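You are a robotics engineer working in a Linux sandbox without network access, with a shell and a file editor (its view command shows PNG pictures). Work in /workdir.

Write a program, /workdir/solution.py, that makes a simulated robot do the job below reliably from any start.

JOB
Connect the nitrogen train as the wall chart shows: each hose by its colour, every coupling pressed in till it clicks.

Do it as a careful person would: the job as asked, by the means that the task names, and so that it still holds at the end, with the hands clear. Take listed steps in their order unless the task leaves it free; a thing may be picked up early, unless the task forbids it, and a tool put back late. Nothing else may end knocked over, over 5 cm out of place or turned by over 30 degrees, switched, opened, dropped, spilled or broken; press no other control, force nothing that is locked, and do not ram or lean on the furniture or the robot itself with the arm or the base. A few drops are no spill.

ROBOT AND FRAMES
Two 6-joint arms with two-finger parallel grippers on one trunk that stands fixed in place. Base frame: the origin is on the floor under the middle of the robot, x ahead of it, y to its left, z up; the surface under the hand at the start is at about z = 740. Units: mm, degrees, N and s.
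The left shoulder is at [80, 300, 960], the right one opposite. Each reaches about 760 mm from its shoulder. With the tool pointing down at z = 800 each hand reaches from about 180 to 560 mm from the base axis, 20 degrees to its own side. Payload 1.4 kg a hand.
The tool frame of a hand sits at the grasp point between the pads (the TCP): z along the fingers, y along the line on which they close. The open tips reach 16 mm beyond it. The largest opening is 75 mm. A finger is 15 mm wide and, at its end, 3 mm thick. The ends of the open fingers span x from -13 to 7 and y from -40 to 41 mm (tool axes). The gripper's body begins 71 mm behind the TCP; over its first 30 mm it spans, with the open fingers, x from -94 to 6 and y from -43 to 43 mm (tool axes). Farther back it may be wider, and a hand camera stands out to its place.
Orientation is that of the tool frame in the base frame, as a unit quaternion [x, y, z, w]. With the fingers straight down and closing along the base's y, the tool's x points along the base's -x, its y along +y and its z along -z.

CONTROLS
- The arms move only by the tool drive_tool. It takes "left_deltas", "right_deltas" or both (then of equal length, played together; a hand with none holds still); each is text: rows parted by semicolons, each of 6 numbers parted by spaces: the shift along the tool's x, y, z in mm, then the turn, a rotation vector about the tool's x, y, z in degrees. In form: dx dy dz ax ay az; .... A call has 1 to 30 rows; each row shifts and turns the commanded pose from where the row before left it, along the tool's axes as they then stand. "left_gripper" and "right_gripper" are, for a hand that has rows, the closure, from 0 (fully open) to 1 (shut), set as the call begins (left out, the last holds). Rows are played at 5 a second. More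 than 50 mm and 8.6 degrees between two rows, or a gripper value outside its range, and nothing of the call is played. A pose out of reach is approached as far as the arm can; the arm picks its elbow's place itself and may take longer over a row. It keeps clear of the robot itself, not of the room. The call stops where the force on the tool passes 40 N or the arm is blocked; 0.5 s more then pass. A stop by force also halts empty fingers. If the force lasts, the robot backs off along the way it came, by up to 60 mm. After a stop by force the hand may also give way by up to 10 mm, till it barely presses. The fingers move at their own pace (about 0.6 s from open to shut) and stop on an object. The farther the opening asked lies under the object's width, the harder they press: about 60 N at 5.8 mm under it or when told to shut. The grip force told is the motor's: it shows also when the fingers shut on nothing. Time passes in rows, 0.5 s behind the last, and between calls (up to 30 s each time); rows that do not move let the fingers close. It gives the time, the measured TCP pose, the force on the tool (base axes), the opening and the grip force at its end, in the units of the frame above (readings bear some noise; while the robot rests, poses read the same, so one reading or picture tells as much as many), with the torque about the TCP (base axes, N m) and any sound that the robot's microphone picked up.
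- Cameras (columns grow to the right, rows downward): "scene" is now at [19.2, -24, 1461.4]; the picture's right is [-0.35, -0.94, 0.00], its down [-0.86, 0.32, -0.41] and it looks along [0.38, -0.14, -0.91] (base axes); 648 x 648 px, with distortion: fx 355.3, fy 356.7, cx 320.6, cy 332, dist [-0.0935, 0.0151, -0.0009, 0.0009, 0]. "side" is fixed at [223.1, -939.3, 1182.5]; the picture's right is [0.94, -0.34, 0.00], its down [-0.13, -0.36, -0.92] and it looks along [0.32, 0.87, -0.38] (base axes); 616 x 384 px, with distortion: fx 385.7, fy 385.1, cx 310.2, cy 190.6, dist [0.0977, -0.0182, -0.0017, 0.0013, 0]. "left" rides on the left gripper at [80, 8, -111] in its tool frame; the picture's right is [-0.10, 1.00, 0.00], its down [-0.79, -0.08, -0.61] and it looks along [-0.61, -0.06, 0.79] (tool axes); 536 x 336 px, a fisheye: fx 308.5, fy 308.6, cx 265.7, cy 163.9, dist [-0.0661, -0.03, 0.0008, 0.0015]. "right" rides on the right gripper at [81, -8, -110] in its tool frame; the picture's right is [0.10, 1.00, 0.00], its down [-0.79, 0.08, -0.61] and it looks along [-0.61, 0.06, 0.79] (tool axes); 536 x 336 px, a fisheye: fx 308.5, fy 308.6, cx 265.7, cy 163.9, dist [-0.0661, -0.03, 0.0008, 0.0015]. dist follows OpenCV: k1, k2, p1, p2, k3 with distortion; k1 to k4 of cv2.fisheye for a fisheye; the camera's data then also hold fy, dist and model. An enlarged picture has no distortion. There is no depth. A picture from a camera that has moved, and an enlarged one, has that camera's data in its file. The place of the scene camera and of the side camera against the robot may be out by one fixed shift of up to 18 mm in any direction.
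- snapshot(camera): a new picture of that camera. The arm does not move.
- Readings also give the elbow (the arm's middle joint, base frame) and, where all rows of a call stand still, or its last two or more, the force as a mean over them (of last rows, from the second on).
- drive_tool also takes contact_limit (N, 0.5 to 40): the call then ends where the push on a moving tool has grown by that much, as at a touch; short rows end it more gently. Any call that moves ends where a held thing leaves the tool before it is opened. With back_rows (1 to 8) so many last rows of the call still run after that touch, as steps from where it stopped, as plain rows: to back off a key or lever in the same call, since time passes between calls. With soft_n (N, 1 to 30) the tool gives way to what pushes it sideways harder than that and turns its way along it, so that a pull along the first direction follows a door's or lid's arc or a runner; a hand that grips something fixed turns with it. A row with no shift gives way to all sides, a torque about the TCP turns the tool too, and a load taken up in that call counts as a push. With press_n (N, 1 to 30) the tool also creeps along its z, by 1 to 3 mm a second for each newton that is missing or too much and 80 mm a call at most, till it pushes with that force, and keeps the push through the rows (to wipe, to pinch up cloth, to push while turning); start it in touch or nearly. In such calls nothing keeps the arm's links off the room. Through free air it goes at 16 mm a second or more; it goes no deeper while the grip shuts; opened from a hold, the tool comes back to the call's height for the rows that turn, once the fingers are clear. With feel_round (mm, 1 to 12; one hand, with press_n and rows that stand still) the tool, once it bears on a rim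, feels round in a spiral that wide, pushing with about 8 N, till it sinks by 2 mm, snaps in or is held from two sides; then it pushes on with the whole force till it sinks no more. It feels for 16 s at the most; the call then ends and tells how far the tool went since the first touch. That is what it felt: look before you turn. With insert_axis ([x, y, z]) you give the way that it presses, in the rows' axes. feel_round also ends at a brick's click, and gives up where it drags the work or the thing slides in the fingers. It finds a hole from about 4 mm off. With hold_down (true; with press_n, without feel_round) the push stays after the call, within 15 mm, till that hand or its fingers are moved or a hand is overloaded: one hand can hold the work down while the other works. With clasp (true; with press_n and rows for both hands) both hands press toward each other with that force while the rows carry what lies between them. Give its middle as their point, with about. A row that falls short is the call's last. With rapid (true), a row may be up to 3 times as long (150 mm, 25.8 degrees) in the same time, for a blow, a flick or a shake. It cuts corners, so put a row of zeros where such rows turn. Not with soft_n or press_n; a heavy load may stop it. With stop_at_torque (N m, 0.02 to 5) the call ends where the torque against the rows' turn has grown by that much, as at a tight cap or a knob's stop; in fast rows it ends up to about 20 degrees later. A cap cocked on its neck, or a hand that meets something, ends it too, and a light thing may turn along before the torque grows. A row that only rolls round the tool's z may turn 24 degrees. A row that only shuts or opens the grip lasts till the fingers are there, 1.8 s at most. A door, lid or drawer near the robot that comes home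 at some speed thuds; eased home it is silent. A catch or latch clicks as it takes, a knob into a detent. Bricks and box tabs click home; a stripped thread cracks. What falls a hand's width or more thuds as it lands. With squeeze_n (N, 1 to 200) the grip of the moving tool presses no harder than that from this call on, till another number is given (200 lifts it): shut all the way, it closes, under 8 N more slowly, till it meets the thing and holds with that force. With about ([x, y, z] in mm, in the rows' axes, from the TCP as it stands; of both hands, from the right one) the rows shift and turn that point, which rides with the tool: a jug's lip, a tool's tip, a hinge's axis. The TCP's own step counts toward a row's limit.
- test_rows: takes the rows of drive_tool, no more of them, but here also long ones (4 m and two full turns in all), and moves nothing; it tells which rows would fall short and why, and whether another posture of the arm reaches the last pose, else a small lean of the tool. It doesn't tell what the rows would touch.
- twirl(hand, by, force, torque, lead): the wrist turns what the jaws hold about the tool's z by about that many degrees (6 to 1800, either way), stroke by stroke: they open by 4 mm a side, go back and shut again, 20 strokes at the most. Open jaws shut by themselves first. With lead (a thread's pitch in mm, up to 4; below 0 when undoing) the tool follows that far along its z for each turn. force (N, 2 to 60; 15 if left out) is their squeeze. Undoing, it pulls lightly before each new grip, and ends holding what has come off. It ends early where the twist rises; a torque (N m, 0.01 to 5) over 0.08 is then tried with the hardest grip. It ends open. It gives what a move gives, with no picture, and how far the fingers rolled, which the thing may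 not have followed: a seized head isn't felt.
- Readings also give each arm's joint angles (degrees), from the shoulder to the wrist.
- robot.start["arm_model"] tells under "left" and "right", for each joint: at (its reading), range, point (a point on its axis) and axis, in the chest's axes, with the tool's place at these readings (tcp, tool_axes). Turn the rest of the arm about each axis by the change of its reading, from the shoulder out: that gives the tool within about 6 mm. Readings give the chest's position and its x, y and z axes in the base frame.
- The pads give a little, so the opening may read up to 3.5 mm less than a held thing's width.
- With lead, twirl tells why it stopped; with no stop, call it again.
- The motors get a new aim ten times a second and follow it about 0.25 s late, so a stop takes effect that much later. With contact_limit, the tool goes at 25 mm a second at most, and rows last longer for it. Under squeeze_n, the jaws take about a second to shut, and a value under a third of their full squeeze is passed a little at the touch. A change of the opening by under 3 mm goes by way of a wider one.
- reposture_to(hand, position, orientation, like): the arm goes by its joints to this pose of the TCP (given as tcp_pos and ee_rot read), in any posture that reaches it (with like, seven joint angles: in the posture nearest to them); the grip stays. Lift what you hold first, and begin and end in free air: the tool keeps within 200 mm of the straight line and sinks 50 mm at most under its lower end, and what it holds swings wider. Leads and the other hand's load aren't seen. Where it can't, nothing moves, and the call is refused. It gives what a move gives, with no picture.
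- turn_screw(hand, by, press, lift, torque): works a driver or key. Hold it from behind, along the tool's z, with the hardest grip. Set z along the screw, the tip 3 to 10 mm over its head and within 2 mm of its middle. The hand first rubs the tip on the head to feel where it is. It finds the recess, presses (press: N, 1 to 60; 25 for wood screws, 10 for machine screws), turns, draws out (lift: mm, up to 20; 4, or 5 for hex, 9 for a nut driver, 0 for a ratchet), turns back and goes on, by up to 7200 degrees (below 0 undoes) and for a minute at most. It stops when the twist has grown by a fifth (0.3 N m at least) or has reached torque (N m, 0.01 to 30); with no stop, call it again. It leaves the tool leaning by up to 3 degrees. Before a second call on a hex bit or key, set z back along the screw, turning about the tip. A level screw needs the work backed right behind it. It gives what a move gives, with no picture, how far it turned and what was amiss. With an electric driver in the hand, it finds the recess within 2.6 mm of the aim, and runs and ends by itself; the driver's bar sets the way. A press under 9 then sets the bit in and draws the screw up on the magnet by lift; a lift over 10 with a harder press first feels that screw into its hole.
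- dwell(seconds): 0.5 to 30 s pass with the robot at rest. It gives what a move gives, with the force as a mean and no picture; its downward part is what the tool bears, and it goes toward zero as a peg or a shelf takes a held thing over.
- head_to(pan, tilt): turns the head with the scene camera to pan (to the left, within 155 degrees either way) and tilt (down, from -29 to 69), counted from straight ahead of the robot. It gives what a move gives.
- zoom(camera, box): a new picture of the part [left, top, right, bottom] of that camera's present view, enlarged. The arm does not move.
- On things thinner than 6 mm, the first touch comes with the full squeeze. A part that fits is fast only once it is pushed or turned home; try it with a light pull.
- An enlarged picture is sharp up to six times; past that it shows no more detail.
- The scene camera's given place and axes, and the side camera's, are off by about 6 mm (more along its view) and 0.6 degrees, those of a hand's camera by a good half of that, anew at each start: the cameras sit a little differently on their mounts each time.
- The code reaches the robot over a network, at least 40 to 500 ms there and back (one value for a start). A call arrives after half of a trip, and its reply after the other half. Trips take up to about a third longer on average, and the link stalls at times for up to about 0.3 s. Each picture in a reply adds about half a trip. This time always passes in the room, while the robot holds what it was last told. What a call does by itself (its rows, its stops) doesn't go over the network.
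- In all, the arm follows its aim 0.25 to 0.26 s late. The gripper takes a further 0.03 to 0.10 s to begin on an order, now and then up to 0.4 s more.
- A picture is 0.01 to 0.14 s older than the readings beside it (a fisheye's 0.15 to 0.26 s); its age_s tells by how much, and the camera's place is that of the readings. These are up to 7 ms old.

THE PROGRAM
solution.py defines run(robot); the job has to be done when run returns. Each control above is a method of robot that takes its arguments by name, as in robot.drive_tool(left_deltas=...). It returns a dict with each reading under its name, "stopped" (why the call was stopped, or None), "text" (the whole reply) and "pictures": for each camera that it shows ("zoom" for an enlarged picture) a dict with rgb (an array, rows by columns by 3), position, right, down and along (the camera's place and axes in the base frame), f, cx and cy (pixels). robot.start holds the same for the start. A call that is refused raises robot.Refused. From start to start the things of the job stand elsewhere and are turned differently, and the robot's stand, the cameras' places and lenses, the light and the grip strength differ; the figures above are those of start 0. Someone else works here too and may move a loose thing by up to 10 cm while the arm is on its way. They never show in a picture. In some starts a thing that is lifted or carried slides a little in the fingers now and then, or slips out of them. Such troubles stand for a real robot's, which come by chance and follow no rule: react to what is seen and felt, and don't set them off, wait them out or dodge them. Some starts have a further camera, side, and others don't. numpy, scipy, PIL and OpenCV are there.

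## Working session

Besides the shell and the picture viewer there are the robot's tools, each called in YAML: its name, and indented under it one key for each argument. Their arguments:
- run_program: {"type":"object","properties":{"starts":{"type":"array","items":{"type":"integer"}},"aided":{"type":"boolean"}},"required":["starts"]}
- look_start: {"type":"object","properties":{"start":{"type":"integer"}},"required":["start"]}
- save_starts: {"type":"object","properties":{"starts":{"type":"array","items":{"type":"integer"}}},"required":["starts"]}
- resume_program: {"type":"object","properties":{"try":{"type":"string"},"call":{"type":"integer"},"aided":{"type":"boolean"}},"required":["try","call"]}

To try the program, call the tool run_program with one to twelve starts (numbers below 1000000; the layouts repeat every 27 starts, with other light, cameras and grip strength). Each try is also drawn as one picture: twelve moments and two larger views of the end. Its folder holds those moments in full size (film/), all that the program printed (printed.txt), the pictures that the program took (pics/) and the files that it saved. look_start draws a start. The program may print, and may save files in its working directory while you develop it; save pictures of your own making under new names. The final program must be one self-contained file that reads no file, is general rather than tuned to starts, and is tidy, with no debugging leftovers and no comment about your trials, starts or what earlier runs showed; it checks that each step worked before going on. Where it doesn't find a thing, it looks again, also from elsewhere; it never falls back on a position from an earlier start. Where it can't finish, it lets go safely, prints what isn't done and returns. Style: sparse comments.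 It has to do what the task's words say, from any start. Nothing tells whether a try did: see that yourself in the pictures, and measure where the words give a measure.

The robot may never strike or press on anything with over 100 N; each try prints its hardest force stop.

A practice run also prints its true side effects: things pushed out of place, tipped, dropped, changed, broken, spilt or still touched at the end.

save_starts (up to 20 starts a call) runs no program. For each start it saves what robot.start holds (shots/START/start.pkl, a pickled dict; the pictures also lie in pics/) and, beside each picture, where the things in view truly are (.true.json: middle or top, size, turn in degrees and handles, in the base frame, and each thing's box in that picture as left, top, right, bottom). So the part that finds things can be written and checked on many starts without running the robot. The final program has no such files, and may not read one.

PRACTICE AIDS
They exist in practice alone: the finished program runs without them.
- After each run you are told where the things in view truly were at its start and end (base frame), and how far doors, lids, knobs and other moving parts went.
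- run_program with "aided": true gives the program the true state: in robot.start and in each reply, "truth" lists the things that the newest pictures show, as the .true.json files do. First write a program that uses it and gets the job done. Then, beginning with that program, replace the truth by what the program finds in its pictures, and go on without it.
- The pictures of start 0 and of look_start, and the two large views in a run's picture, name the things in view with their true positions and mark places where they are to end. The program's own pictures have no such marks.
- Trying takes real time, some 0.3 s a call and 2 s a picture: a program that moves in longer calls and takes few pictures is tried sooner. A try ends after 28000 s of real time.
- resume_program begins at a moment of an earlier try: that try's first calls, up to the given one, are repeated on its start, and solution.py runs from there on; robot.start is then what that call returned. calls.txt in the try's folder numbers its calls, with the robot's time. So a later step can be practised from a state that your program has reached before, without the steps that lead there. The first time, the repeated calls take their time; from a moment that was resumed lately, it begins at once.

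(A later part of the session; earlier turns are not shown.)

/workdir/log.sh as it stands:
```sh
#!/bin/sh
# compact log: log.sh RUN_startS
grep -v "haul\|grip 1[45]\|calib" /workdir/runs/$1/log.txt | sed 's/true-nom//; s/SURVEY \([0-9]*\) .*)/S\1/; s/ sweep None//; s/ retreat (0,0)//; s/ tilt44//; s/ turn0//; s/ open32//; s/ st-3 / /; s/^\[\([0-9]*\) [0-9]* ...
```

```bash
cd /workdir; ./log.sh 037_start221 170 | head -120; grep -c CLOSE runs/037_*/log.txt; ls runs/037_start221
```

```text
47 S1  
55 CLOSE red ['0.68', '0.58', None] ['(97,-14,-38|0.96)', '(127,-53,-40|0.97)']
55 CLOSE yellow ['0.70', '0.83', '0.78'] ['(30,-418,-34|0.92)', '(59,-459,-38|0.93)']
55 CLOSE green ['0.69', '0.70', '0.64'] ['(111,-305,34|0.94)', '(83,-347,34|0.80)']
55 CLOSE blue ['0.83', '0.86', '0.73'] ['(81,-164,14|0.93)', '(70,-213,12|0.93)']
55 CLOSE black ['0.91', '0.63', '0.86'] ['(41,-511,0|0.89)', '(48,-561,-2|0.87)']
55 PLUG right yellow(58,-459,-36) cost-4 7 False route 4
77    probe 7 0.0,0.0 -> 0.6,0.6 3N:3.5 12N:10.0 21N:13.9 pull 0.7  [-1.2  1.2  0.3] yaw 0 pitch 0 SNAP
84 S2 7:12.0 
84 PLUG right yellow(53,-434,22) cost-4 4 True route 4
104    probe 4 0.3,0.4 -> -0.3,0.7 3N:3.1 12N:4.7 0N:1.8 pull 0.6  [-1.3  0.8  1.8] yaw -2 pitch -6 
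112    probe 4 1.6,-1.8 -> 0.7,-2.1 3N:3.0 12N:4.6 0N:1.2 pull 1.4  [-1.3  0.7  1.6] yaw -1 pitch -6 
120    probe 4 2.4,2.4 -> 3.8,3.8 3N:3.4 12N:4.4 0N:-0.4 pull 1.7  [-1.2  1.   2.2] yaw -1 pitch -6 
128    probe 4 -0.4,2.9 -> -2.6,3.2 3N:3.3 12N:4.8 0N:1.7 pull 1.1  [-1.6  0.3  2.1] yaw -2 pitch -6 
136    probe 4 3.6,-0.1 -> 5.2,2.7 3N:3.2 12N:4.3 0N:2.0 pull 2.6  [-1.   0.6  2.8] yaw -2 pitch -6 
144    probe 4 2.2,-1.0 -> 2.2,0.5 3N:3.2 12N:4.3 0N:1.8 pull 2.6  [-1.3  1.1  2. ] yaw -1 pitch -6 
152    probe 4 -2.8,-3.0 -> -2.7,-0.9 3N:3.5 12N:4.6 0N:1.9 pull 2.9  [-1.1  0.2  2.1] yaw -2 pitch -6 
160    probe 4 0.2,2.2 -> 0.7,2.4 3N:3.4 12N:4.4 0N:1.2 pull 2.4  [-1.1  1.1  3.1] yaw -3 pitch -7 
168    probe 4 -1.0,-5.7 -> -0.0,-4.6 3N:3.2 12N:4.3 0N:1.3 pull 1.6  [-1.2  0.4  2.3] yaw -3 pitch -7 
176    probe 4 3.3,-3.7 -> 4.7,-1.6 3N:3.1 12N:4.4 0N:2.0 pull 1.5  [-1.2  0.5  2.3] yaw -3 pitch -7 
184    probe 4 -0.6,3.9 -> -1.7,5.5 3N:3.5 12N:4.5 0N:1.8 pull 1.5  [-1.   0.5  2.3] yaw -3 pitch -7 
192    probe 4 1.3,4.3 -> 1.1,6.9 3N:3.6 12N:4.7 0N:2.5 pull 2.1  [-1.   1.   2.1] yaw -3 pitch -7 
the yellow coupling did not click; trying again
200 S3 7:12.0 
200 PLUG right yellow(32,-427,12) cost-3 4 True route 4
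218    probe 4 0.3,0.4 -> -3.3,3.2 3N:4.7 12N:5.7 0N:3.2 pull 0.7  [-2.6  1.1  0.3] yaw -0 pitch -5 
226    probe 4 1.8,-0.7 -> 2.5,2.5 3N:4.5 12N:5.6 0N:3.3 pull 1.7  [-2.6 -0.2  0.1] yaw -1 pitch -5 
234    probe 4 0.5,-2.6 -> 1.7,-0.7 3N:4.2 12N:5.3 0N:3.2 pull 0.6  [-2.7 -0.1 -0.4] yaw -1 pitch -6 
242    probe 4 -1.3,-2.1 -> -2.3,-0.6 3N:6.2 12N:12.6 21N:15.8 pull 1.0  [-2.5 -0.3  0.1] yaw -0 pitch -5 SNAP
248 S4 4:11.5 7:12.0 
248 PLUG left blue(82,-162,16) cost-2 0 False route 4
267    probe 0 0.0,0.0 -> 0.7,-0.9 3N:2.2 12N:8.9 21N:12.4 pull 0.6  [-0.1  0.   1.2] yaw 0 pitch -1 SNAP
273 S5 4:11.5 7:12.0 0:11.5 
273 PLUG left blue(89,-113,-50) cost-3 2 True route 4
291    probe 2 0.4,-0.6 -> 1.8,-0.9 3N:2.7 12N:8.4 21N:12.9 pull 1.1  [-0.2  0.5  1.5] yaw -1 pitch -1 SNAP
297 S6 4:11.5 7:12.0 0:11.5 2:11.0 
297 LAY left red(132,-50,-40) cost-4 route 4
314 S7 4:11.5 7:12.0 0:11.5 2:11.0 
314 PLUG right black(49,-563,-8) cost-6 9 False route 4
331    probe 9 -0.6,0.0 -> 0.2,0.3 3N:1.1 12N:7.3 21N:12.2 pull 1.1  [1.  0.8 0.7] yaw 0 pitch 0 SNAP
337 S8 4:11.5 7:12.0 0:11.5 2:11.0 9:11.5 
337 PLUG right black(69,-562,34) cost-6 6 True route 4
355    probe 6 -0.4,0.1 -> -0.6,-0.5 3N:2.3 12N:7.8 21N:11.7 pull 0.7  [ 0.4  0.3 -0.3] yaw 1 pitch -0 SNAP
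361 S9 4:11.5 7:12.0 0:11.5 2:11.0 6:11.5 9:12.0 
361 PLUG left red(103,-25,2) cost-4 1 False route 4
378    probe 1 0.9,-0.7 -> 2.9,-0.4 3N:3.6 12N:10.7 21N:14.3 pull 0.4  [-0.9 -1.4  0.7] yaw -1 pitch -2 SNAP
384 S10 1:12.0 4:11.5 7:12.0 0:11.5 2:11.0 6:11.5 9:12.0 
384 PLUG left red(73,-116,-32) cost4 sweep (0,0) retreat (-26,0) 3 True route 6
412    probe 3 1.4,-0.6 -> 2.6,-0.7 3N:3.7 12N:11.1 21N:13.8 pull 1.3  [-2.1  0.2  0.1] yaw -0 pitch -7 SNAP
419 S11 1:12.0 3:11.0 4:11.0 7:12.0 0:11.5 2:11.0 6:11.5 9:12.0 
419 PLUG right green(85,-347,34) cost-2 8 False route 6
444    probe 8 -0.5,-0.1 -> -1.4,1.6 3N:5.0 12N:11.8 21N:15.4 pull 0.5  [-1.4  1.8 -0.8] yaw 0 pitch -0 SNAP
450 S12 1:12.0 3:11.0 4:11.5 7:12.0 8:12.0 0:11.5 2:11.0 6:11.5 9:12.0 
450 LAY right green(42,-476,20) st-26 open22 cost4 route 4
457    grip 4.8 miss [-1.8  0.9 -0.1]  [ 0.4 -4.8  1.6] yaw -17 pitch 7
467 S13 1:12.0 3:11.0 4:11.5 7:12.0 8:12.0 0:11.5 2:11.0 6:11.5 9:12.0 
467 PLUG right green(67,-442,46) st-6 cost25 sweep (-24,0) retreat (-47,0) 5 True route 6
470    seen 0.92 [ 1.8  1.7 -8. ]
488    settle 5 [ 4.4 -1.   4.1] load [ 0.5  0.9  0.9  6.3 -1.1  0.1]
the fingers did not get down beside the green coupling; trying again
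495 S14 1:12.0 3:11.5 4:11.5 7:12.0 8:12.0 0:11.5 2:11.0 6:11.5 9:12.0 
495 LAY right green(66,-441,42) st-26 open22 cost15 sweep (0,0) retreat (-44,0) route 4
498    seen 0.93 [ 2.3  2.6 -5.5]
508    settle 5 [2.5 0.1 3.1] load [ 0.1  0.6 -0.1  3.7 -0.5 -0. ]
509    grip 7.8 miss [2.5 0.1 3.1]  [-1.8 -3.8 -0.7] yaw -6 pitch 3
520 S15 1:12.0 3:11.5 4:11.5 7:12.0 8:12.0 0:11.5 2:11.0 6:11.5 9:12.0 
520 LAY right green(52,-409,56) st-26 open22 cost28 sweep (0,16) retreat (0,16) route 4
523    seen 0.25 [ 7.3  4.3 -8. ]
527 S16 1:12.0 3:11.0 4:11.5 7:12.0 8:12.0 0:11.5 2:11.0 6:11.5 9:12.0 
527 LAY right green(52,-409,56) st-26 open22 cost27 sweep (0,16) retreat (0,16) route 4
543    grip 0.0 miss [0.7 0.1 0.1]  [-11.6  13.8   5.7] yaw -4 pitch 1
the fingers missed the green coupling; trying again
550 S17 1:12.0 3:11.0 4:11.5 7:12.0 8:12.0 0:11.5 2:11.0 6:12.0 9:11.5 
550 LAY right green(49,-420,50) st-26 tilt15 open22 cost36 sweep (0,24) retreat (0,24) route 4
553    seen 0.44 [ 0.4 12.7 -9. ]
557 S18 1:12.0 3:11.0 4:11.5 7:12.0 8:12.0 0:11.5 2:11.0 6:12.0 9:11.5 
557 LAY right green(49,-420,50) st-26 tilt30 open22 cost43 sweep (0,24) retreat (0,24) route 4
572    grip 0.0 miss [3.7 1.1 2.3]  [-1.8 17.6  9.9] yaw 11 pitch 6
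the fingers missed the green coupling; trying again
579 S19 1:12.0 3:11.0 4:11.5 7:12.0 8:12.0 0:11.5 2:11.0 6:12.5 9:11.5 
579 LAY right green(53,-416,54) st-26 tilt15 turn20 open22 cost49 sweep (0,16) retreat (0,16) route 4
594    settle 5 [ 1.4 -0.5  3.4] load [-0.4  1.3  0.6  3.1  1.2 -0.5]
595    grip 0.0 miss [ 1.4 -0.5  3.4]  [-9.1  4.9  1.3] yaw -16 pitch 4
the fingers missed the green coupling; trying again
602 S20 1:12.0 3:11.0 4:11.5 7:12.0 8:12.0 0:11.5 2:11.0 6:12.0 9:11.5 
602 LAY right green(51,-421,56) st-26 turn20 open22 cost45 sweep (0,24) retreat (0,24) route 4
605    seen 0.00 [0. 0. 0.]
609 S21 1:12.0 3:11.5 4:11.5 7:12.0 8:12.0 0:11.5 2:11.0 6:12.0 9:11.5 
609 LAY right green(51,-421,56) st-26 turn20 open22 cost45 sweep (0,24) retreat (0,24) route 4
622    settle 5 [3.2 0.8 3.5] load [-0.1  0.6  1.1  0.9  3.3 -0.1]
623    grip 0.0 miss [3.2 0.8 3.5]  [-7.  12.3  3.8] yaw -6 pitch 0
the fingers missed the green coupling; trying again
630 S22 1:12.0 3:11.0 4:11.5 7:12.0 8:12.0 0:11.5 2:11.0 6:11.5 9:11.5 
630 LAY right green(51,-420,56) st-26 tilt0 turn20 open22 cost57 sweep (0,32) retreat (0,32) route 4
642    grip 0.6 miss [2.1 1.2 1. ]  [-15.7   7.6   2.9] yaw -12 pitch -2
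the fingers missed the green coupling; trying again
649 S23 1:12.0 3:11.0 4:11.5 7:12.0 8:12.0 0:11.5 2:11.0 6:12.0 9:11.5 
649 LAY right green(61,-418,64) st-26 open22 cost45 sweep (0,16) retreat (0,16) route 4
652    seen 0.36 [ 3.5 10.  -5.5]
656 S24 1:12.0 3:11.0 4:11.5 7:12.0 8:12.0 0:11.5 2:11.0 6:12.0 9:11.5 
656 LAY right green(61,-418,64) st-26 open22 cost45 sweep (0,16) retreat (0,16) route 4
668    settle 5 [3.6 0.2 3.4] load [-0.2  0.9  0.5  3.4  1.8  0.6]
669    grip 0.0 miss [3.6 0.2 3.4]  [ 0.8 18.8 -3.6] yaw 3 pitch 4
the fingers missed the green coupling; trying again
676 S25 1:12.0 3:11.0 4:11.5 7:12.0 8:12.0 0:11.5 2:11.0 6:11.5 9:11.5 
676 LAY right green(65,-414,72) st-26 tilt15 turn20 open22 cost56 sweep (0,16) retreat (0,16) route 4
679    seen 0.91 [ 6.2  5.2 -5.5]
683 S26 1:12.0 3:11.5 4:11.5 7:12.0 8:12.0 0:11.5 2:11.0 6:11.5 9:11.5 
683 LAY right green(65,-414,72) st-26 tilt15 turn20 open22 cost56 sweep (0,16) retreat (0,16) route 4
695    settle 5 [2.9 2.6 3.6] load [-0.1  1.3  0.2  0.6  0.4 -0.3]
696    grip 0.0 miss [2.9 2.6 3.6]  [-10.5  -1.9  -1.1] yaw -28 pitch 1
the fingers missed the green coupling; trying again
703 S27 1:12.0 3:11.0 4:11.5 7:12.0 8:11.5 0:11.5 2:11.0 6:11.5 9:11.5 
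703 LAY right green(66,-413,72) st-26 turn20 open22 cost57 sweep (0,16) retreat (0,16) route 4
714    grip 0.0 miss [-0.3  0.2  1. ]  [-9.3 -3.2  4.1] yaw -27 pitch 6
the fingers missed the green coupling; trying again
720 S28 1:12.0 3:11.0 4:11.5 7:12.0 8:11.5 0:11.5 2:11.0 6:12.0 9:11.5 
720 LAY right green(67,-414,70) st-26 tilt15 turn-20 open22 cost47 sweep (0,16) retreat (0,16) route 4
730    grip 0.0 miss [-0.4  1.1  0.8]  [ 5.7 15.1  3.9] yaw 15 pitch 9
the fingers missed the green coupling; trying again
runs/037_start221/log.txt:5
runs/037_start229/log.txt:5
runs/037_start233/log.txt:5
runs/037_start234/log.txt:5
runs/037_start236/log.txt:5
runs/037_start242/log.txt:5
runs/037_start248/log.txt:5
runs/037_start256/log.txt:5
runs/037_start260/log.txt:5
runs/037_start261/log.txt:5
runs/037_start263/log.txt:5
runs/037_start269/log.txt:5
bench01.jpg
bench02.jpg
bench03.jpg
bench04.jpg
bench05.jpg
bench06.jpg
bench07.jpg
bench08.jpg
bench09.jpg
bench10.jpg
bench11.jpg
bench12.jpg
bench13.jpg
bench14.jpg
bench15.jpg
bench16.jpg
bench17.jpg
bench18.jpg
bench19.jpg
bench20.jpg
bench21.jpg
bench22.jpg
bench23.jpg
bench24.jpg
bench25.jpg
bench26.jpg
bench27.jpg
bench28.jpg
bench29.jpg
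bench30.jpg
bench31.jpg
bench32.jpg
calls.txt
close.jpg
film
film.png
log.txt
pics
printed.txt
solution.py
states.pkl
```

```bash
cd /workdir; cat src/g_plan.py src/g_plug.py
```

```text
class Planner(Layout):
    """Chooses the next move so that the hoses stay untangled and their loose ends within reach."""

    def __init__(self, bench, hoses, wanted, hands, tried):
        super().__init__(bench, hoses, wanted)
        self.hands, self.tried = hands, tried
        self.open = [colour for colour, hose in hoses.items() if hose.loose]
        self.over = {(a, b): [i for i, _ in hoses[a].crossings(hoses[b])] for a, b in permutations(hoses, 2)}

    def pairs(self, colour):
        """The loose ends of a hose, each with its port."""
        return list(zip(self.hoses[colour].loose, (port for port in self.wanted[colour] if port not in self.taken)))

    def way(self, end, port):
        return np.array([flat(end.place), self.bench.apparent(self.row.before(port, 30)[:3, 3])])

    def crosses(self, end, way, hose):
        """How often an end that takes a way passes over a hose, or in front of its tips."""
        line = hose.line
        if end in hose.ends:
            line = line[hose.from_end(end) > 120]
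        tips = [flat(other.place) + flat(self.row.inward) * np.array([30, 200]) for other in hose.loose if other is not end]
        return sum(len(meetings(way, part)) for part in [line, *tips])

    def hooked(self, end, port):
        """Whether this end will be carried over a hose that it runs under."""
        return any(self.over[colour, end.colour] and self.crosses(end, self.way(end, port), hose)
                   for colour, hose in self.hoses.items() if colour != end.colour)

    def room(self, end, port):
        """How far a port lies to this end's own side of its partner; with too little room the hose gets twisted."""
        hose = self.hoses[end.colour]
        return hose.side(end) * (self.row.y[port] - self.row.along(hose.partner(end).place))

    def dragged(self, end, port):
        """About where the partner of this end will lie once this one is plugged in."""
        room = self.room(end, port)
        aside = -self.hoses[end.colour].side(end) * np.clip(room + 20, 80, 150)
        return flat(self.row.before(port, 60 if room > 150 else 40, aside=aside)[:3, 3])

    def arch(self, colour):
        """The line of a hose once it is plugged in."""
        if colour in self.hoses and not self.hoses[colour].loose:
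            return flat(self.hoses[colour].points)
        a, b = self.row.y[list(self.wanted[colour])]
        angles = np.linspace(0, np.pi, 80)
        across, out = np.sign(np.cos(angles)) * np.abs(np.cos(angles)) ** 0.83, np.abs(np.sin(angles)) ** 0.83
        x, y = -37 - max(40, 219 - 0.51 * abs(a - b)) * out, (a + b + (a - b) * across) / 2
        return flat(apply(self.row.T, lifted(np.r_[a * 1j - 10, x + 1j * y, b * 1j - 10], 0)))

    def overhang(self, colour, places):
        """How much a hose, once plugged in, will hinder grasps at these places."""
        arch = self.arch(colour)
        free = np.minimum(np.abs(arch - arch[0]), np.abs(arch - arch[-1])) - 27
        return (np.maximum(32 - np.abs(places[:, None] - arch), 0) * stiffness(free + 15)).max(1)

    def crowding(self, end, port, earlier):
        """The cost of dragging the partner of this end in among the legs and arches of earlier hoses."""
        ports = np.array([self.wanted[colour] for colour in earlier], int).reshape(-1, 2)
        legs = self.hoses[end.colour].side(end) * (self.row.y[port] - self.row.y[ports]) - 115
        return 20 * np.sum(np.abs(legs) < 45) + 45 * (np.sum(legs.prod(1) < 0) > 1)

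    def hindrance(self, colour, earlier):
        """The cost of plugging a hose after the earlier ones and before the rest."""
        pairs, cost, hooks = self.pairs(colour), 0, Counter()
        for other in earlier:
            first, last = self.wanted[other]
            within = inside(self.arch(other), [flat(end.place) for end, _ in pairs], self.row.inward) > -10
            leaving = [port for (_, port), inner in zip(pairs, within) if inner and not first < port < last]
            hooks.update(leaving)
            cost += (15 if within.all() and len(leaving) == 1 else 60) * bool(leaving)
        starts = []
        for end, port in pairs:
            places = np.array([flat(end.place), self.dragged(end, port)])[:len(pairs)]
            starts.append((40 * hooks[port] + self.crowding(end, port, earlier)) * (len(pairs) - 1)
                          + min(30, max(0, 40 - self.room(end, port)))
                          + sum(np.minimum(self.overhang(other, places), 60).sum() for other in earlier))
        for other in set(self.open) - earlier - {colour}:
            if self.over[other, colour]:
                cost += 15 + 80 * any(self.crosses(end, self.way(end, port), self.hoses[other]) for end, port in pairs)
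        return cost + min(starts)

    def ranking(self):
        """For each open hose, the cost of the best order that begins with it."""
        @cache
        def rest(done):
            return {colour: self.hindrance(colour, done) + min(rest(done | {colour}).values(), default=0)
                    for colour in self.open if colour not in done}

        return rest(frozenset(self.hoses) - set(self.open))

    def for_plugging(self, end, port):
        hands = [hand for hand in self.hands if self.serves(hand, port)]
        stations = (SLEEVE, -6.0, 1.0) if end.score else ()
        return next(((grasp, port) for grasp in self.grasps(end, hands, stations, (TILT,), (0, 18, -18), self.tried)), None)

    def for_pressing(self, end):
        hands = [hand for hand in self.hands if self.serves(hand, end.port)]
        hands.sort(key=lambda hand: -hand.sign * end.place[1])
        return Grasp(hands[0], end, SLEEVE, end.T @ shift(SLEEVE)) if hands else None

    def for_shifting(self, end, port, beside=None, loop=None):
        """A grasp, and a place from where the end is easier to plug in, or one inside the loop of another hose."""
        stations = ((SLEEVE, NUT) if end.score else ()) + (-26, -45)
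        spots = self.spots(end, port, beside, loop)
        for grasp in islice(self.grasps(end, self.hands, stations, (TILT, 30, 15, 0), (0, 20, -20, 180), self.tried), 12):
            for T in spots:
                if self.reaches(grasp.hand, T @ inv(grasp.held()), grasp.opening):
                    return grasp, T
        return None

    def for_drawing(self, end):
        """A grasp far back on the hose, and a goal that draws the end out of a tight place along its hose."""
        hose = self.hoses[end.colour]
        anchor = apply(hose.partner(end).T, [-COLLAR, 0, 0])
        for grasp in islice(self.grasps(end, self.hands, (-70, -100, -135, -170), (TILT, 30, 15, 0), (0, 180), self.tried), 12):
            frame = grasp.frame @ shift(-55)
            T = frame @ inv(grasp.frame) @ end.T
            if (np.linalg.norm(frame[:3, 3] - anchor) < HOSE_LENGTH + grasp.station - 25
                    and self.reaches(grasp.hand, T @ inv(grasp.held()), grasp.opening)):
                return grasp, T
        return None

    def spots(self, end, port, beside, loop):
        """Places to lay an end at, the best first. They keep to its own side of its partner and of the port beside."""
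        hose = self.hoses[end.colour]
        partner = hose.partner(end).place
        turns = (0, 20, -20) if loop is None else (0, 20, -20, 40, -40)
        frames = np.array([[*apply(self.row.T, [-ahead, self.row.along(end.place) + y, 0])[:2], self.row.yaw + turn]
                           for ahead in range(55, 200, 12) for y in range(-168, 170, 12) for turn in turns])
        places, image = flat(frames), self.obstacles(end)
        way, y = np.abs(places - flat(end.place)), self.row.along(lifted(places, 0))
        cost = (self.clutter(image, frames - [3, 0, 0], TILT, 44) + 0.3 * np.abs(frames[:, 2] - self.row.yaw) + 0.25 * way
                + 0.5 * self.bench.sample(image, frames, patch((-40, TIP), (-8, 8), 2)).mean(1) * 1100
                + 0.08 * np.abs(places - flat(self.row.ports[port])) + 50 * (way < 25)
                + np.maximum(0, np.abs(places - flat(partner)) - 230)
                + 1.5 * np.maximum(0, 40 - hose.side(end) * (y - self.row.along(partner))))
        if beside is not None:
            cost += 3 * np.maximum(0, 55 - hose.side(end) * (y - self.row.y[beside]))
        if loop is None:
            cost += 2 * np.maximum(0, 370 - frames[:, 0])
            cost += sum(self.overhang(colour, places) * (0.3 if colour in self.open else 1)
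                        for colour in self.hoses if colour != end.colour)
        else:
            along = np.exp(1j * np.radians(frames[:, 2]))
            depth = np.min([inside(loop.line, places + s * along, self.row.inward) for s in (-35, 0, TIP)], 0)
            cost += 8 * np.maximum(0, 14 - depth) + 1000 * (depth < 0)
        order = np.argsort(cost)[:200]
        for i in order:
            way = np.array([flat(end.place), places[i]])
            cost[i] += 60 * sum(self.crosses(end, way, other) for other in self.hoses.values()
                                if other is not loop and not (other is hose and hose.upper_end() is end))
        hands = [hand for hand in self.hands if self.serves(hand, port)]
        spots = (level([*frames[i, :2], AXIS_Z], frames[i, 2]) for i in order[np.argsort(cost[order])] if cost[i] < 1000)
        return list(islice((T for T in spots if loop or any(self.reaches(hand, T @ shift(SLEEVE) @ holding(TILT), 32)
                                                            for hand in hands)), 25))

    def links(self):
        """The ends that are to be laid into another hose's loop, to free two hoses that are hooked into each other."""
        for a, b in permutations(self.hoses, 2):
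            upper, lower = self.hoses[a], self.hoses[b]
            over, under = self.over[a, b], [i for _, i in lower.crossings(upper)]
            if len(over) == len(under) == 1 and len(upper.loose) == len(lower.loose) == 2:
                for end, port in self.pairs(a):
                    lengths = upper.from_end(end)
                    way = np.array([flat(end.place), lower.line[len(lower.line) // 4:-len(lower.line) // 4].mean()])
                    if lengths[over[0]] < lengths[under[0]] and not self.crosses(end, way, upper):
                        yield lengths[over[0]], end, port, lower

    def threading(self, grasp, port):
        """Poses that lead a coupling nose first past its port, so that its hose runs through without hooking."""
        end = grasp.coupling
        if not (self.hooked(end, port) or grasp.sweep is not None):
            return []
        hose = self.hoses[end.colour]
        y, goal = self.row.along(end.place), self.row.y[port]
        slack = 285 - self.room(end, port) if len(hose.loose) == 1 else 15
        sign = np.sign(goal - y)
        if abs(goal - y) < 45:
            return []
        for beyond, turn in ((60, 62), (40, 62), (40, 50), (20, 50), (0, 40), (0, 25)):
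            far = goal + sign * np.clip(slack, 0, beyond)
            poses = [level(apply(self.row.T, [-ahead, aside, CARRY_Z]), self.row.yaw + sign * turn)
                     for ahead, aside in ((np.clip(self.row.ahead(end.place), 75, 100), y + 25 * sign), (75, far))]
            if all(self.clearance(T @ inv(grasp.held()), 15) > 4 and grasp.hand.solve(T @ inv(grasp.held()), margin=4) is not None
                   for T in poses):
                return poses
        return []

    def lift(self, grasp, z):
        """The poses by which a coupling comes out from under hanging hoses and up to a height."""
        poses = [grasp.tool(grasp.retreat, 4) @ grasp.held()]
        back = max(0, 65 - self.row.ahead(poses[0][:3, 3])) if z > PORT_Z else 0
        return poses + [nudged(poses[0], np.r_[(z - poses[0][2, 3]) * UP - back * self.row.inward, 0, 0, 0])]

    def route_to_port(self, grasp, port):
        return [*self.lift(grasp, CARRY_Z), *self.threading(grasp, port),
                self.row.before(port, 30, CARRY_Z - PORT_Z), self.row.before(port, 26, -6)]

    def route_to_spot(self, grasp, spot):
        way = np.linspace(flat(grasp.frame[:3, 3]), flat((spot @ inv(grasp.coupling.T) @ grasp.frame)[:3, 3]), 12)[:, None]
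        hanging = np.concatenate([hose.points[mask & (hose.points[:, 2] >= 755)]
                                  for hose, mask in self.apart_from(grasp.coupling, grasp.station)])
        z = CARRY_Z if np.any(np.abs(way - flat(hanging)) < 35) else AXIS_Z + 24
        return [*self.lift(grasp, z), raised(spot, z - AXIS_Z), raised(spot, 2)]

    def options(self, colour):
        """The cost of each way to go on with a hose, and the function that works it out."""
        hose, pairs = self.hoses[colour], self.pairs(colour)
        upper = hose.upper_end()
        for (end, port), other in zip(pairs, pairs[::-1]):
            cost, room = 0, self.room(end, port)
            if len(pairs) == 2:
                place = np.array([self.dragged(end, port)])
                cost = (80 * (upper not in (None, end)) + 70 * self.hooked(end, port) + 0.3 * np.clip(55 - room, 0, 200)
                        + 0.04 * abs(self.row.along(end.place) - self.row.y[port])
                        + sum(min(self.overhang(done, place)[0], 40) for done in self.hoses if done not in self.open))
            yield cost + 120 * (room < 25), partial(self.for_plugging, end, port)
            if room < 25 and upper is None:
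                yield cost + 25, partial(self.for_shifting, *other, beside=port)
            else:
                yield cost + 35, partial(self.for_shifting, end, port)
            yield cost + 70, partial(self.for_drawing, end)

    def best_move(self, colour):
        best, least = None, np.inf
        for cost, plan in sorted(self.options(colour), key=lambda option: option[0]):
            if cost - 5 < least and (move := plan()) and cost + move[0].cost < least:
                best, least = move, cost + move[0].cost
        return least, best

    def next_move(self, setbacks, dearest):
        """A grasp up to a cost and its goal, which is a port or a place on the bench; or None."""
        self.dearest = dearest
        for _, end, port, loop in sorted(self.links(), key=lambda link: link[0]):
            if setbacks[end.colour] < 1.5 and (move := self.for_shifting(end, port, loop=loop)):
                return move
        ranks = {colour: rank + 25 * setbacks[colour] + 100 * len(self.hoses[colour].loose)
                 for colour, rank in self.ranking().items()}
        best, least = None, np.inf
        for colour in sorted(ranks, key=ranks.get):
            if ranks[colour] < least:
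                cost, move = self.best_move(colour)
                if (total := ranks[colour] + 0.6 * max(0, cost - 50)) < least:
                    best, least = move, total
        return best


PUSHES = ((21, 0), (24, 5), (26, -4), (29, 2))
ASKEW = 11.5  # A first touch this deep means that the coupling has shifted in the fingers.


class Insertion:
    """A held coupling at its port. Offsets from the port's axis are aside + i up, as the hand reckons them."""

    def __init__(self, hand, held, port):
        self.hand, self.held, self.port, self.row = hand, held, port, hand.row
        self.tip, self.offset = apply(held, [TIP, 0, 0]), 0j

    def at(self, deep, rock=0, aside=0):
        T = self.row.before(self.port, -deep, self.offset.imag, self.offset.real + self.hand.sign * aside)
        return T @ shift(TIP - 6) @ pose(rot([0, -rock, 0]), [0, 0, 0]) @ shift(6 - TIP) @ inv(self.held)

    def depth(self):
        return self.row.depth(self.hand.tool() @ self.held)

    def off_axis(self):
        d = apply(self.hand.tool(), self.tip) - self.row.ports[self.port]
        return complex(d @ self.row.left, d[2])

    def push(self, *stages):
        """Pushes through stages (pose, force), which a stop may cut short, and returns the depth."""
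        with suppress(Trouble):
            self.hand.press(*((T, force * self.row.inward) for T, force in stages))
        if self.hand.reading("gripper_width") < 11:
            raise Trouble("the coupling slipped out of the fingers")
        return self.depth()

    def press_home(self, touch, pushes=PUSHES):
        """Presses harder and harder, rocking a little, till the latch clicks."""
        for force, rock in pushes:
            # The push is eased off within the call, as a call that ends in it counts as blocked.
            home = self.at(touch + 9 + 0.25 * force, rock)
            depth = self.push((self.at(touch + 7, rock), 8), (home, force), (home, force + 0.1), (self.at(touch + 9, rock), 0))
            if self.hand.link.heard("snap", "click") or depth < touch + 4:
                break

    def probe(self):
        """Tries the hole with a light push and, if the stem goes in, presses on. Returns offset and depth of the touch."""
        hand = self.hand
        hand.move(self.at(-15, aside=7), step=6)
        hand.creep(self.at(-9, aside=3), 0.9)
        hand.creep(self.at(-4), 0.6)
        load = hand.load
        hand.move(self.at(3), step=2.5)
        hand.load = load
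        touch = self.push((self.at(max(self.depth(), 1) + 2), 3))
        tried = self.off_axis()
        if self.push((self.at(touch + 6), 12), (self.at(touch + 6), 12.1), (self.at(touch + 5), 7)) - touch > 2.3:
            self.press_home(touch)
        else:
            self.push((self.at(touch), 0))
        return tried, touch

    def seek(self):
        """Tries where the hole is likeliest, given this hand's earlier finds and the misses so far."""
        hand = self.hand
        self.offset, drift = sum(hand.finds) / (len(hand.finds) + 0.7), 0j
        places = self.offset + flat(patch((-10, 10), (-10, 10), 0.5)).reshape(41, 41)
        odds = (1 + ((places - self.offset).real / 4.5) ** 2 + ((places - self.offset).imag / 5.5) ** 2) ** -3
        hand.settle(nudged(self.at(-26), np.r_[-7 * UP, 0, 0, 0]), [5, 2.5, 3], self.tip, tries=4)
        hand.locate()
        hand.link.sounds.clear()
        for _ in range(12):
            tried, touch = self.probe()
            if hand.link.heard("snap", "click"):
                hand.finds.append(tried)
                return True
            hand.move(self.at(-6), step=5)
            if touch > ASKEW:
                break
            odds *= 1 - 0.85 / (1 + (np.abs(places - tried) / 2.3) ** 6)
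            drift += 0.4 * (tried - self.offset - drift)
            self.offset = places.flat[cv2.GaussianBlur(odds, (0, 0), 2.5).argmax()] - drift
        return False
```

```bash
cd /workdir; ./log.sh 037_start221 170 | sed -n 121,170p; cat sheet.py; python3 sheet.py 037_start221 11 17
```

```text
736 S29 1:12.0 3:11.0 4:11.5 7:12.0 8:11.5 0:11.5 2:11.0 6:11.5 9:11.5 
736 LAY right green(66,-415,68) st-26 turn-20 open22 cost52 sweep (0,16) retreat (0,16) route 4
748    settle 5 [3.4 1.4 3.8] load [-0.1  1.3 -0.3  3.7  0.8  0.1]
749    grip 0.0 miss [3.4 1.4 3.8]  [ 7.7 16.3  6.8] yaw 18 pitch 10
the fingers missed the green coupling; trying again
756 S30 1:12.0 3:11.0 4:11.5 7:12.0 8:12.0 0:11.5 2:11.0 6:12.0 9:11.5 
756 LAY right green(67,-415,68) st-26 tilt15 open22 cost65 sweep (0,16) retreat (0,16) route 4
772    settle 5 [ 4.6 -0.2  4.5] load [-0.1  1.9  0.6  1.7 -0.7 -0.1]
773    grip 0.0 miss [ 4.6 -0.2  4.5]  [-0.4 14.   1.5] yaw -1 pitch -16
the fingers missed the green coupling; trying again
780 S31 1:12.0 3:11.5 4:12.0 7:12.0 8:12.0 0:11.5 2:11.0 6:11.5 9:11.5 
780 PLUG right green(74,-413,76) st1 cost3 sweep (-0,0) 5 True route 4
783    seen 0.90 [ 6.3  3.6 -5. ]
797    settle 5 [1.3 1.3 2.9] load [-0.   1.4 -0.2 -0.5  2.9 -0.2]
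812    probe 5 -0.6,0.2 -> -1.4,1.6 3N:5.9 12N:7.3 0N:5.2 pull 2.9  [-4.2  0.2 -1.6] yaw 2 pitch -4 
820    probe 5 0.2,-1.8 -> -1.5,0.6 3N:5.6 12N:7.0 0N:4.7 pull 1.2  [-4.   0.6 -2.2] yaw 2 pitch -3 
828    probe 5 1.3,-3.0 -> -0.3,-1.4 3N:5.4 12N:6.9 0N:3.8 pull 0.7  [-3.9  0.7 -2.3] yaw 1 pitch -3 
836    probe 5 3.1,0.3 -> 2.4,2.0 3N:5.6 12N:7.2 0N:4.8 pull 0.4  [-4.1  0.2 -1.8] yaw 1 pitch -3 
844    probe 5 -1.6,-4.8 -> -4.7,-2.2 3N:5.7 12N:7.2 0N:4.3 pull 0.4  [-4.5  0.5 -2. ] yaw 0 pitch -3 
852    probe 5 1.2,2.8 -> -0.4,6.1 3N:5.9 12N:7.3 0N:5.2 pull 0.7  [-4.4 -0.1 -2. ] yaw 0 pitch -2 
860    probe 5 2.1,-6.3 -> -1.3,-2.7 3N:5.7 12N:6.9 0N:3.8 pull 1.1  [-5.1 -0.2 -2.3] yaw -0 pitch -3 
868    probe 5 4.8,-4.7 -> 3.1,-3.4 3N:5.5 12N:7.0 0N:4.2 pull 0.4  [-4.3  0.8 -2. ] yaw 0 pitch -3 
876    probe 5 -1.5,1.0 -> -2.5,4.4 3N:7.1 12N:14.8 21N:18.0 pull 0.8  [-4.6  0.3 -3. ] yaw 0 pitch -3 SNAP
883 SURVEY 32  1:12.0 3:11.0 4:11.5 7:12.0 5:12.0 8:12.0 0:11.5 2:11.0 6:12.0 9:12.0 
Done: every coupling has clicked into the port that the chart names.
883 clicked 10 setbacks {'yellow': 1, 'red': 0.5, 'green': 13.0} steps 31 real 3267
import sys,glob,cv2,numpy as np
run=sys.argv[1]; fs=sorted(glob.glob(f'/workdir/runs/{run}/bench*.jpg'))
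if len(sys.argv)>2: fs=[f for f in fs if int(sys.argv[2])<=int(f[-6:-4])<=int(sys.argv[3])]
k=0.68 if len(fs)>6 else 1.0; n=3 if len(fs)>6 else 2
ims=[cv2.resize(cv2.imread(f)[:,110:-110],None,fx=k,fy=k,interpolation=cv2.INTER_AREA) for f in fs]; ims+=[ims[0]*0]*(-len(ims)%n)
cv2.imwrite('/workdir/v/s.png',np.vstack([np.hstack(ims[i:i+n]) for i in range(0,len(ims),n)]))
```

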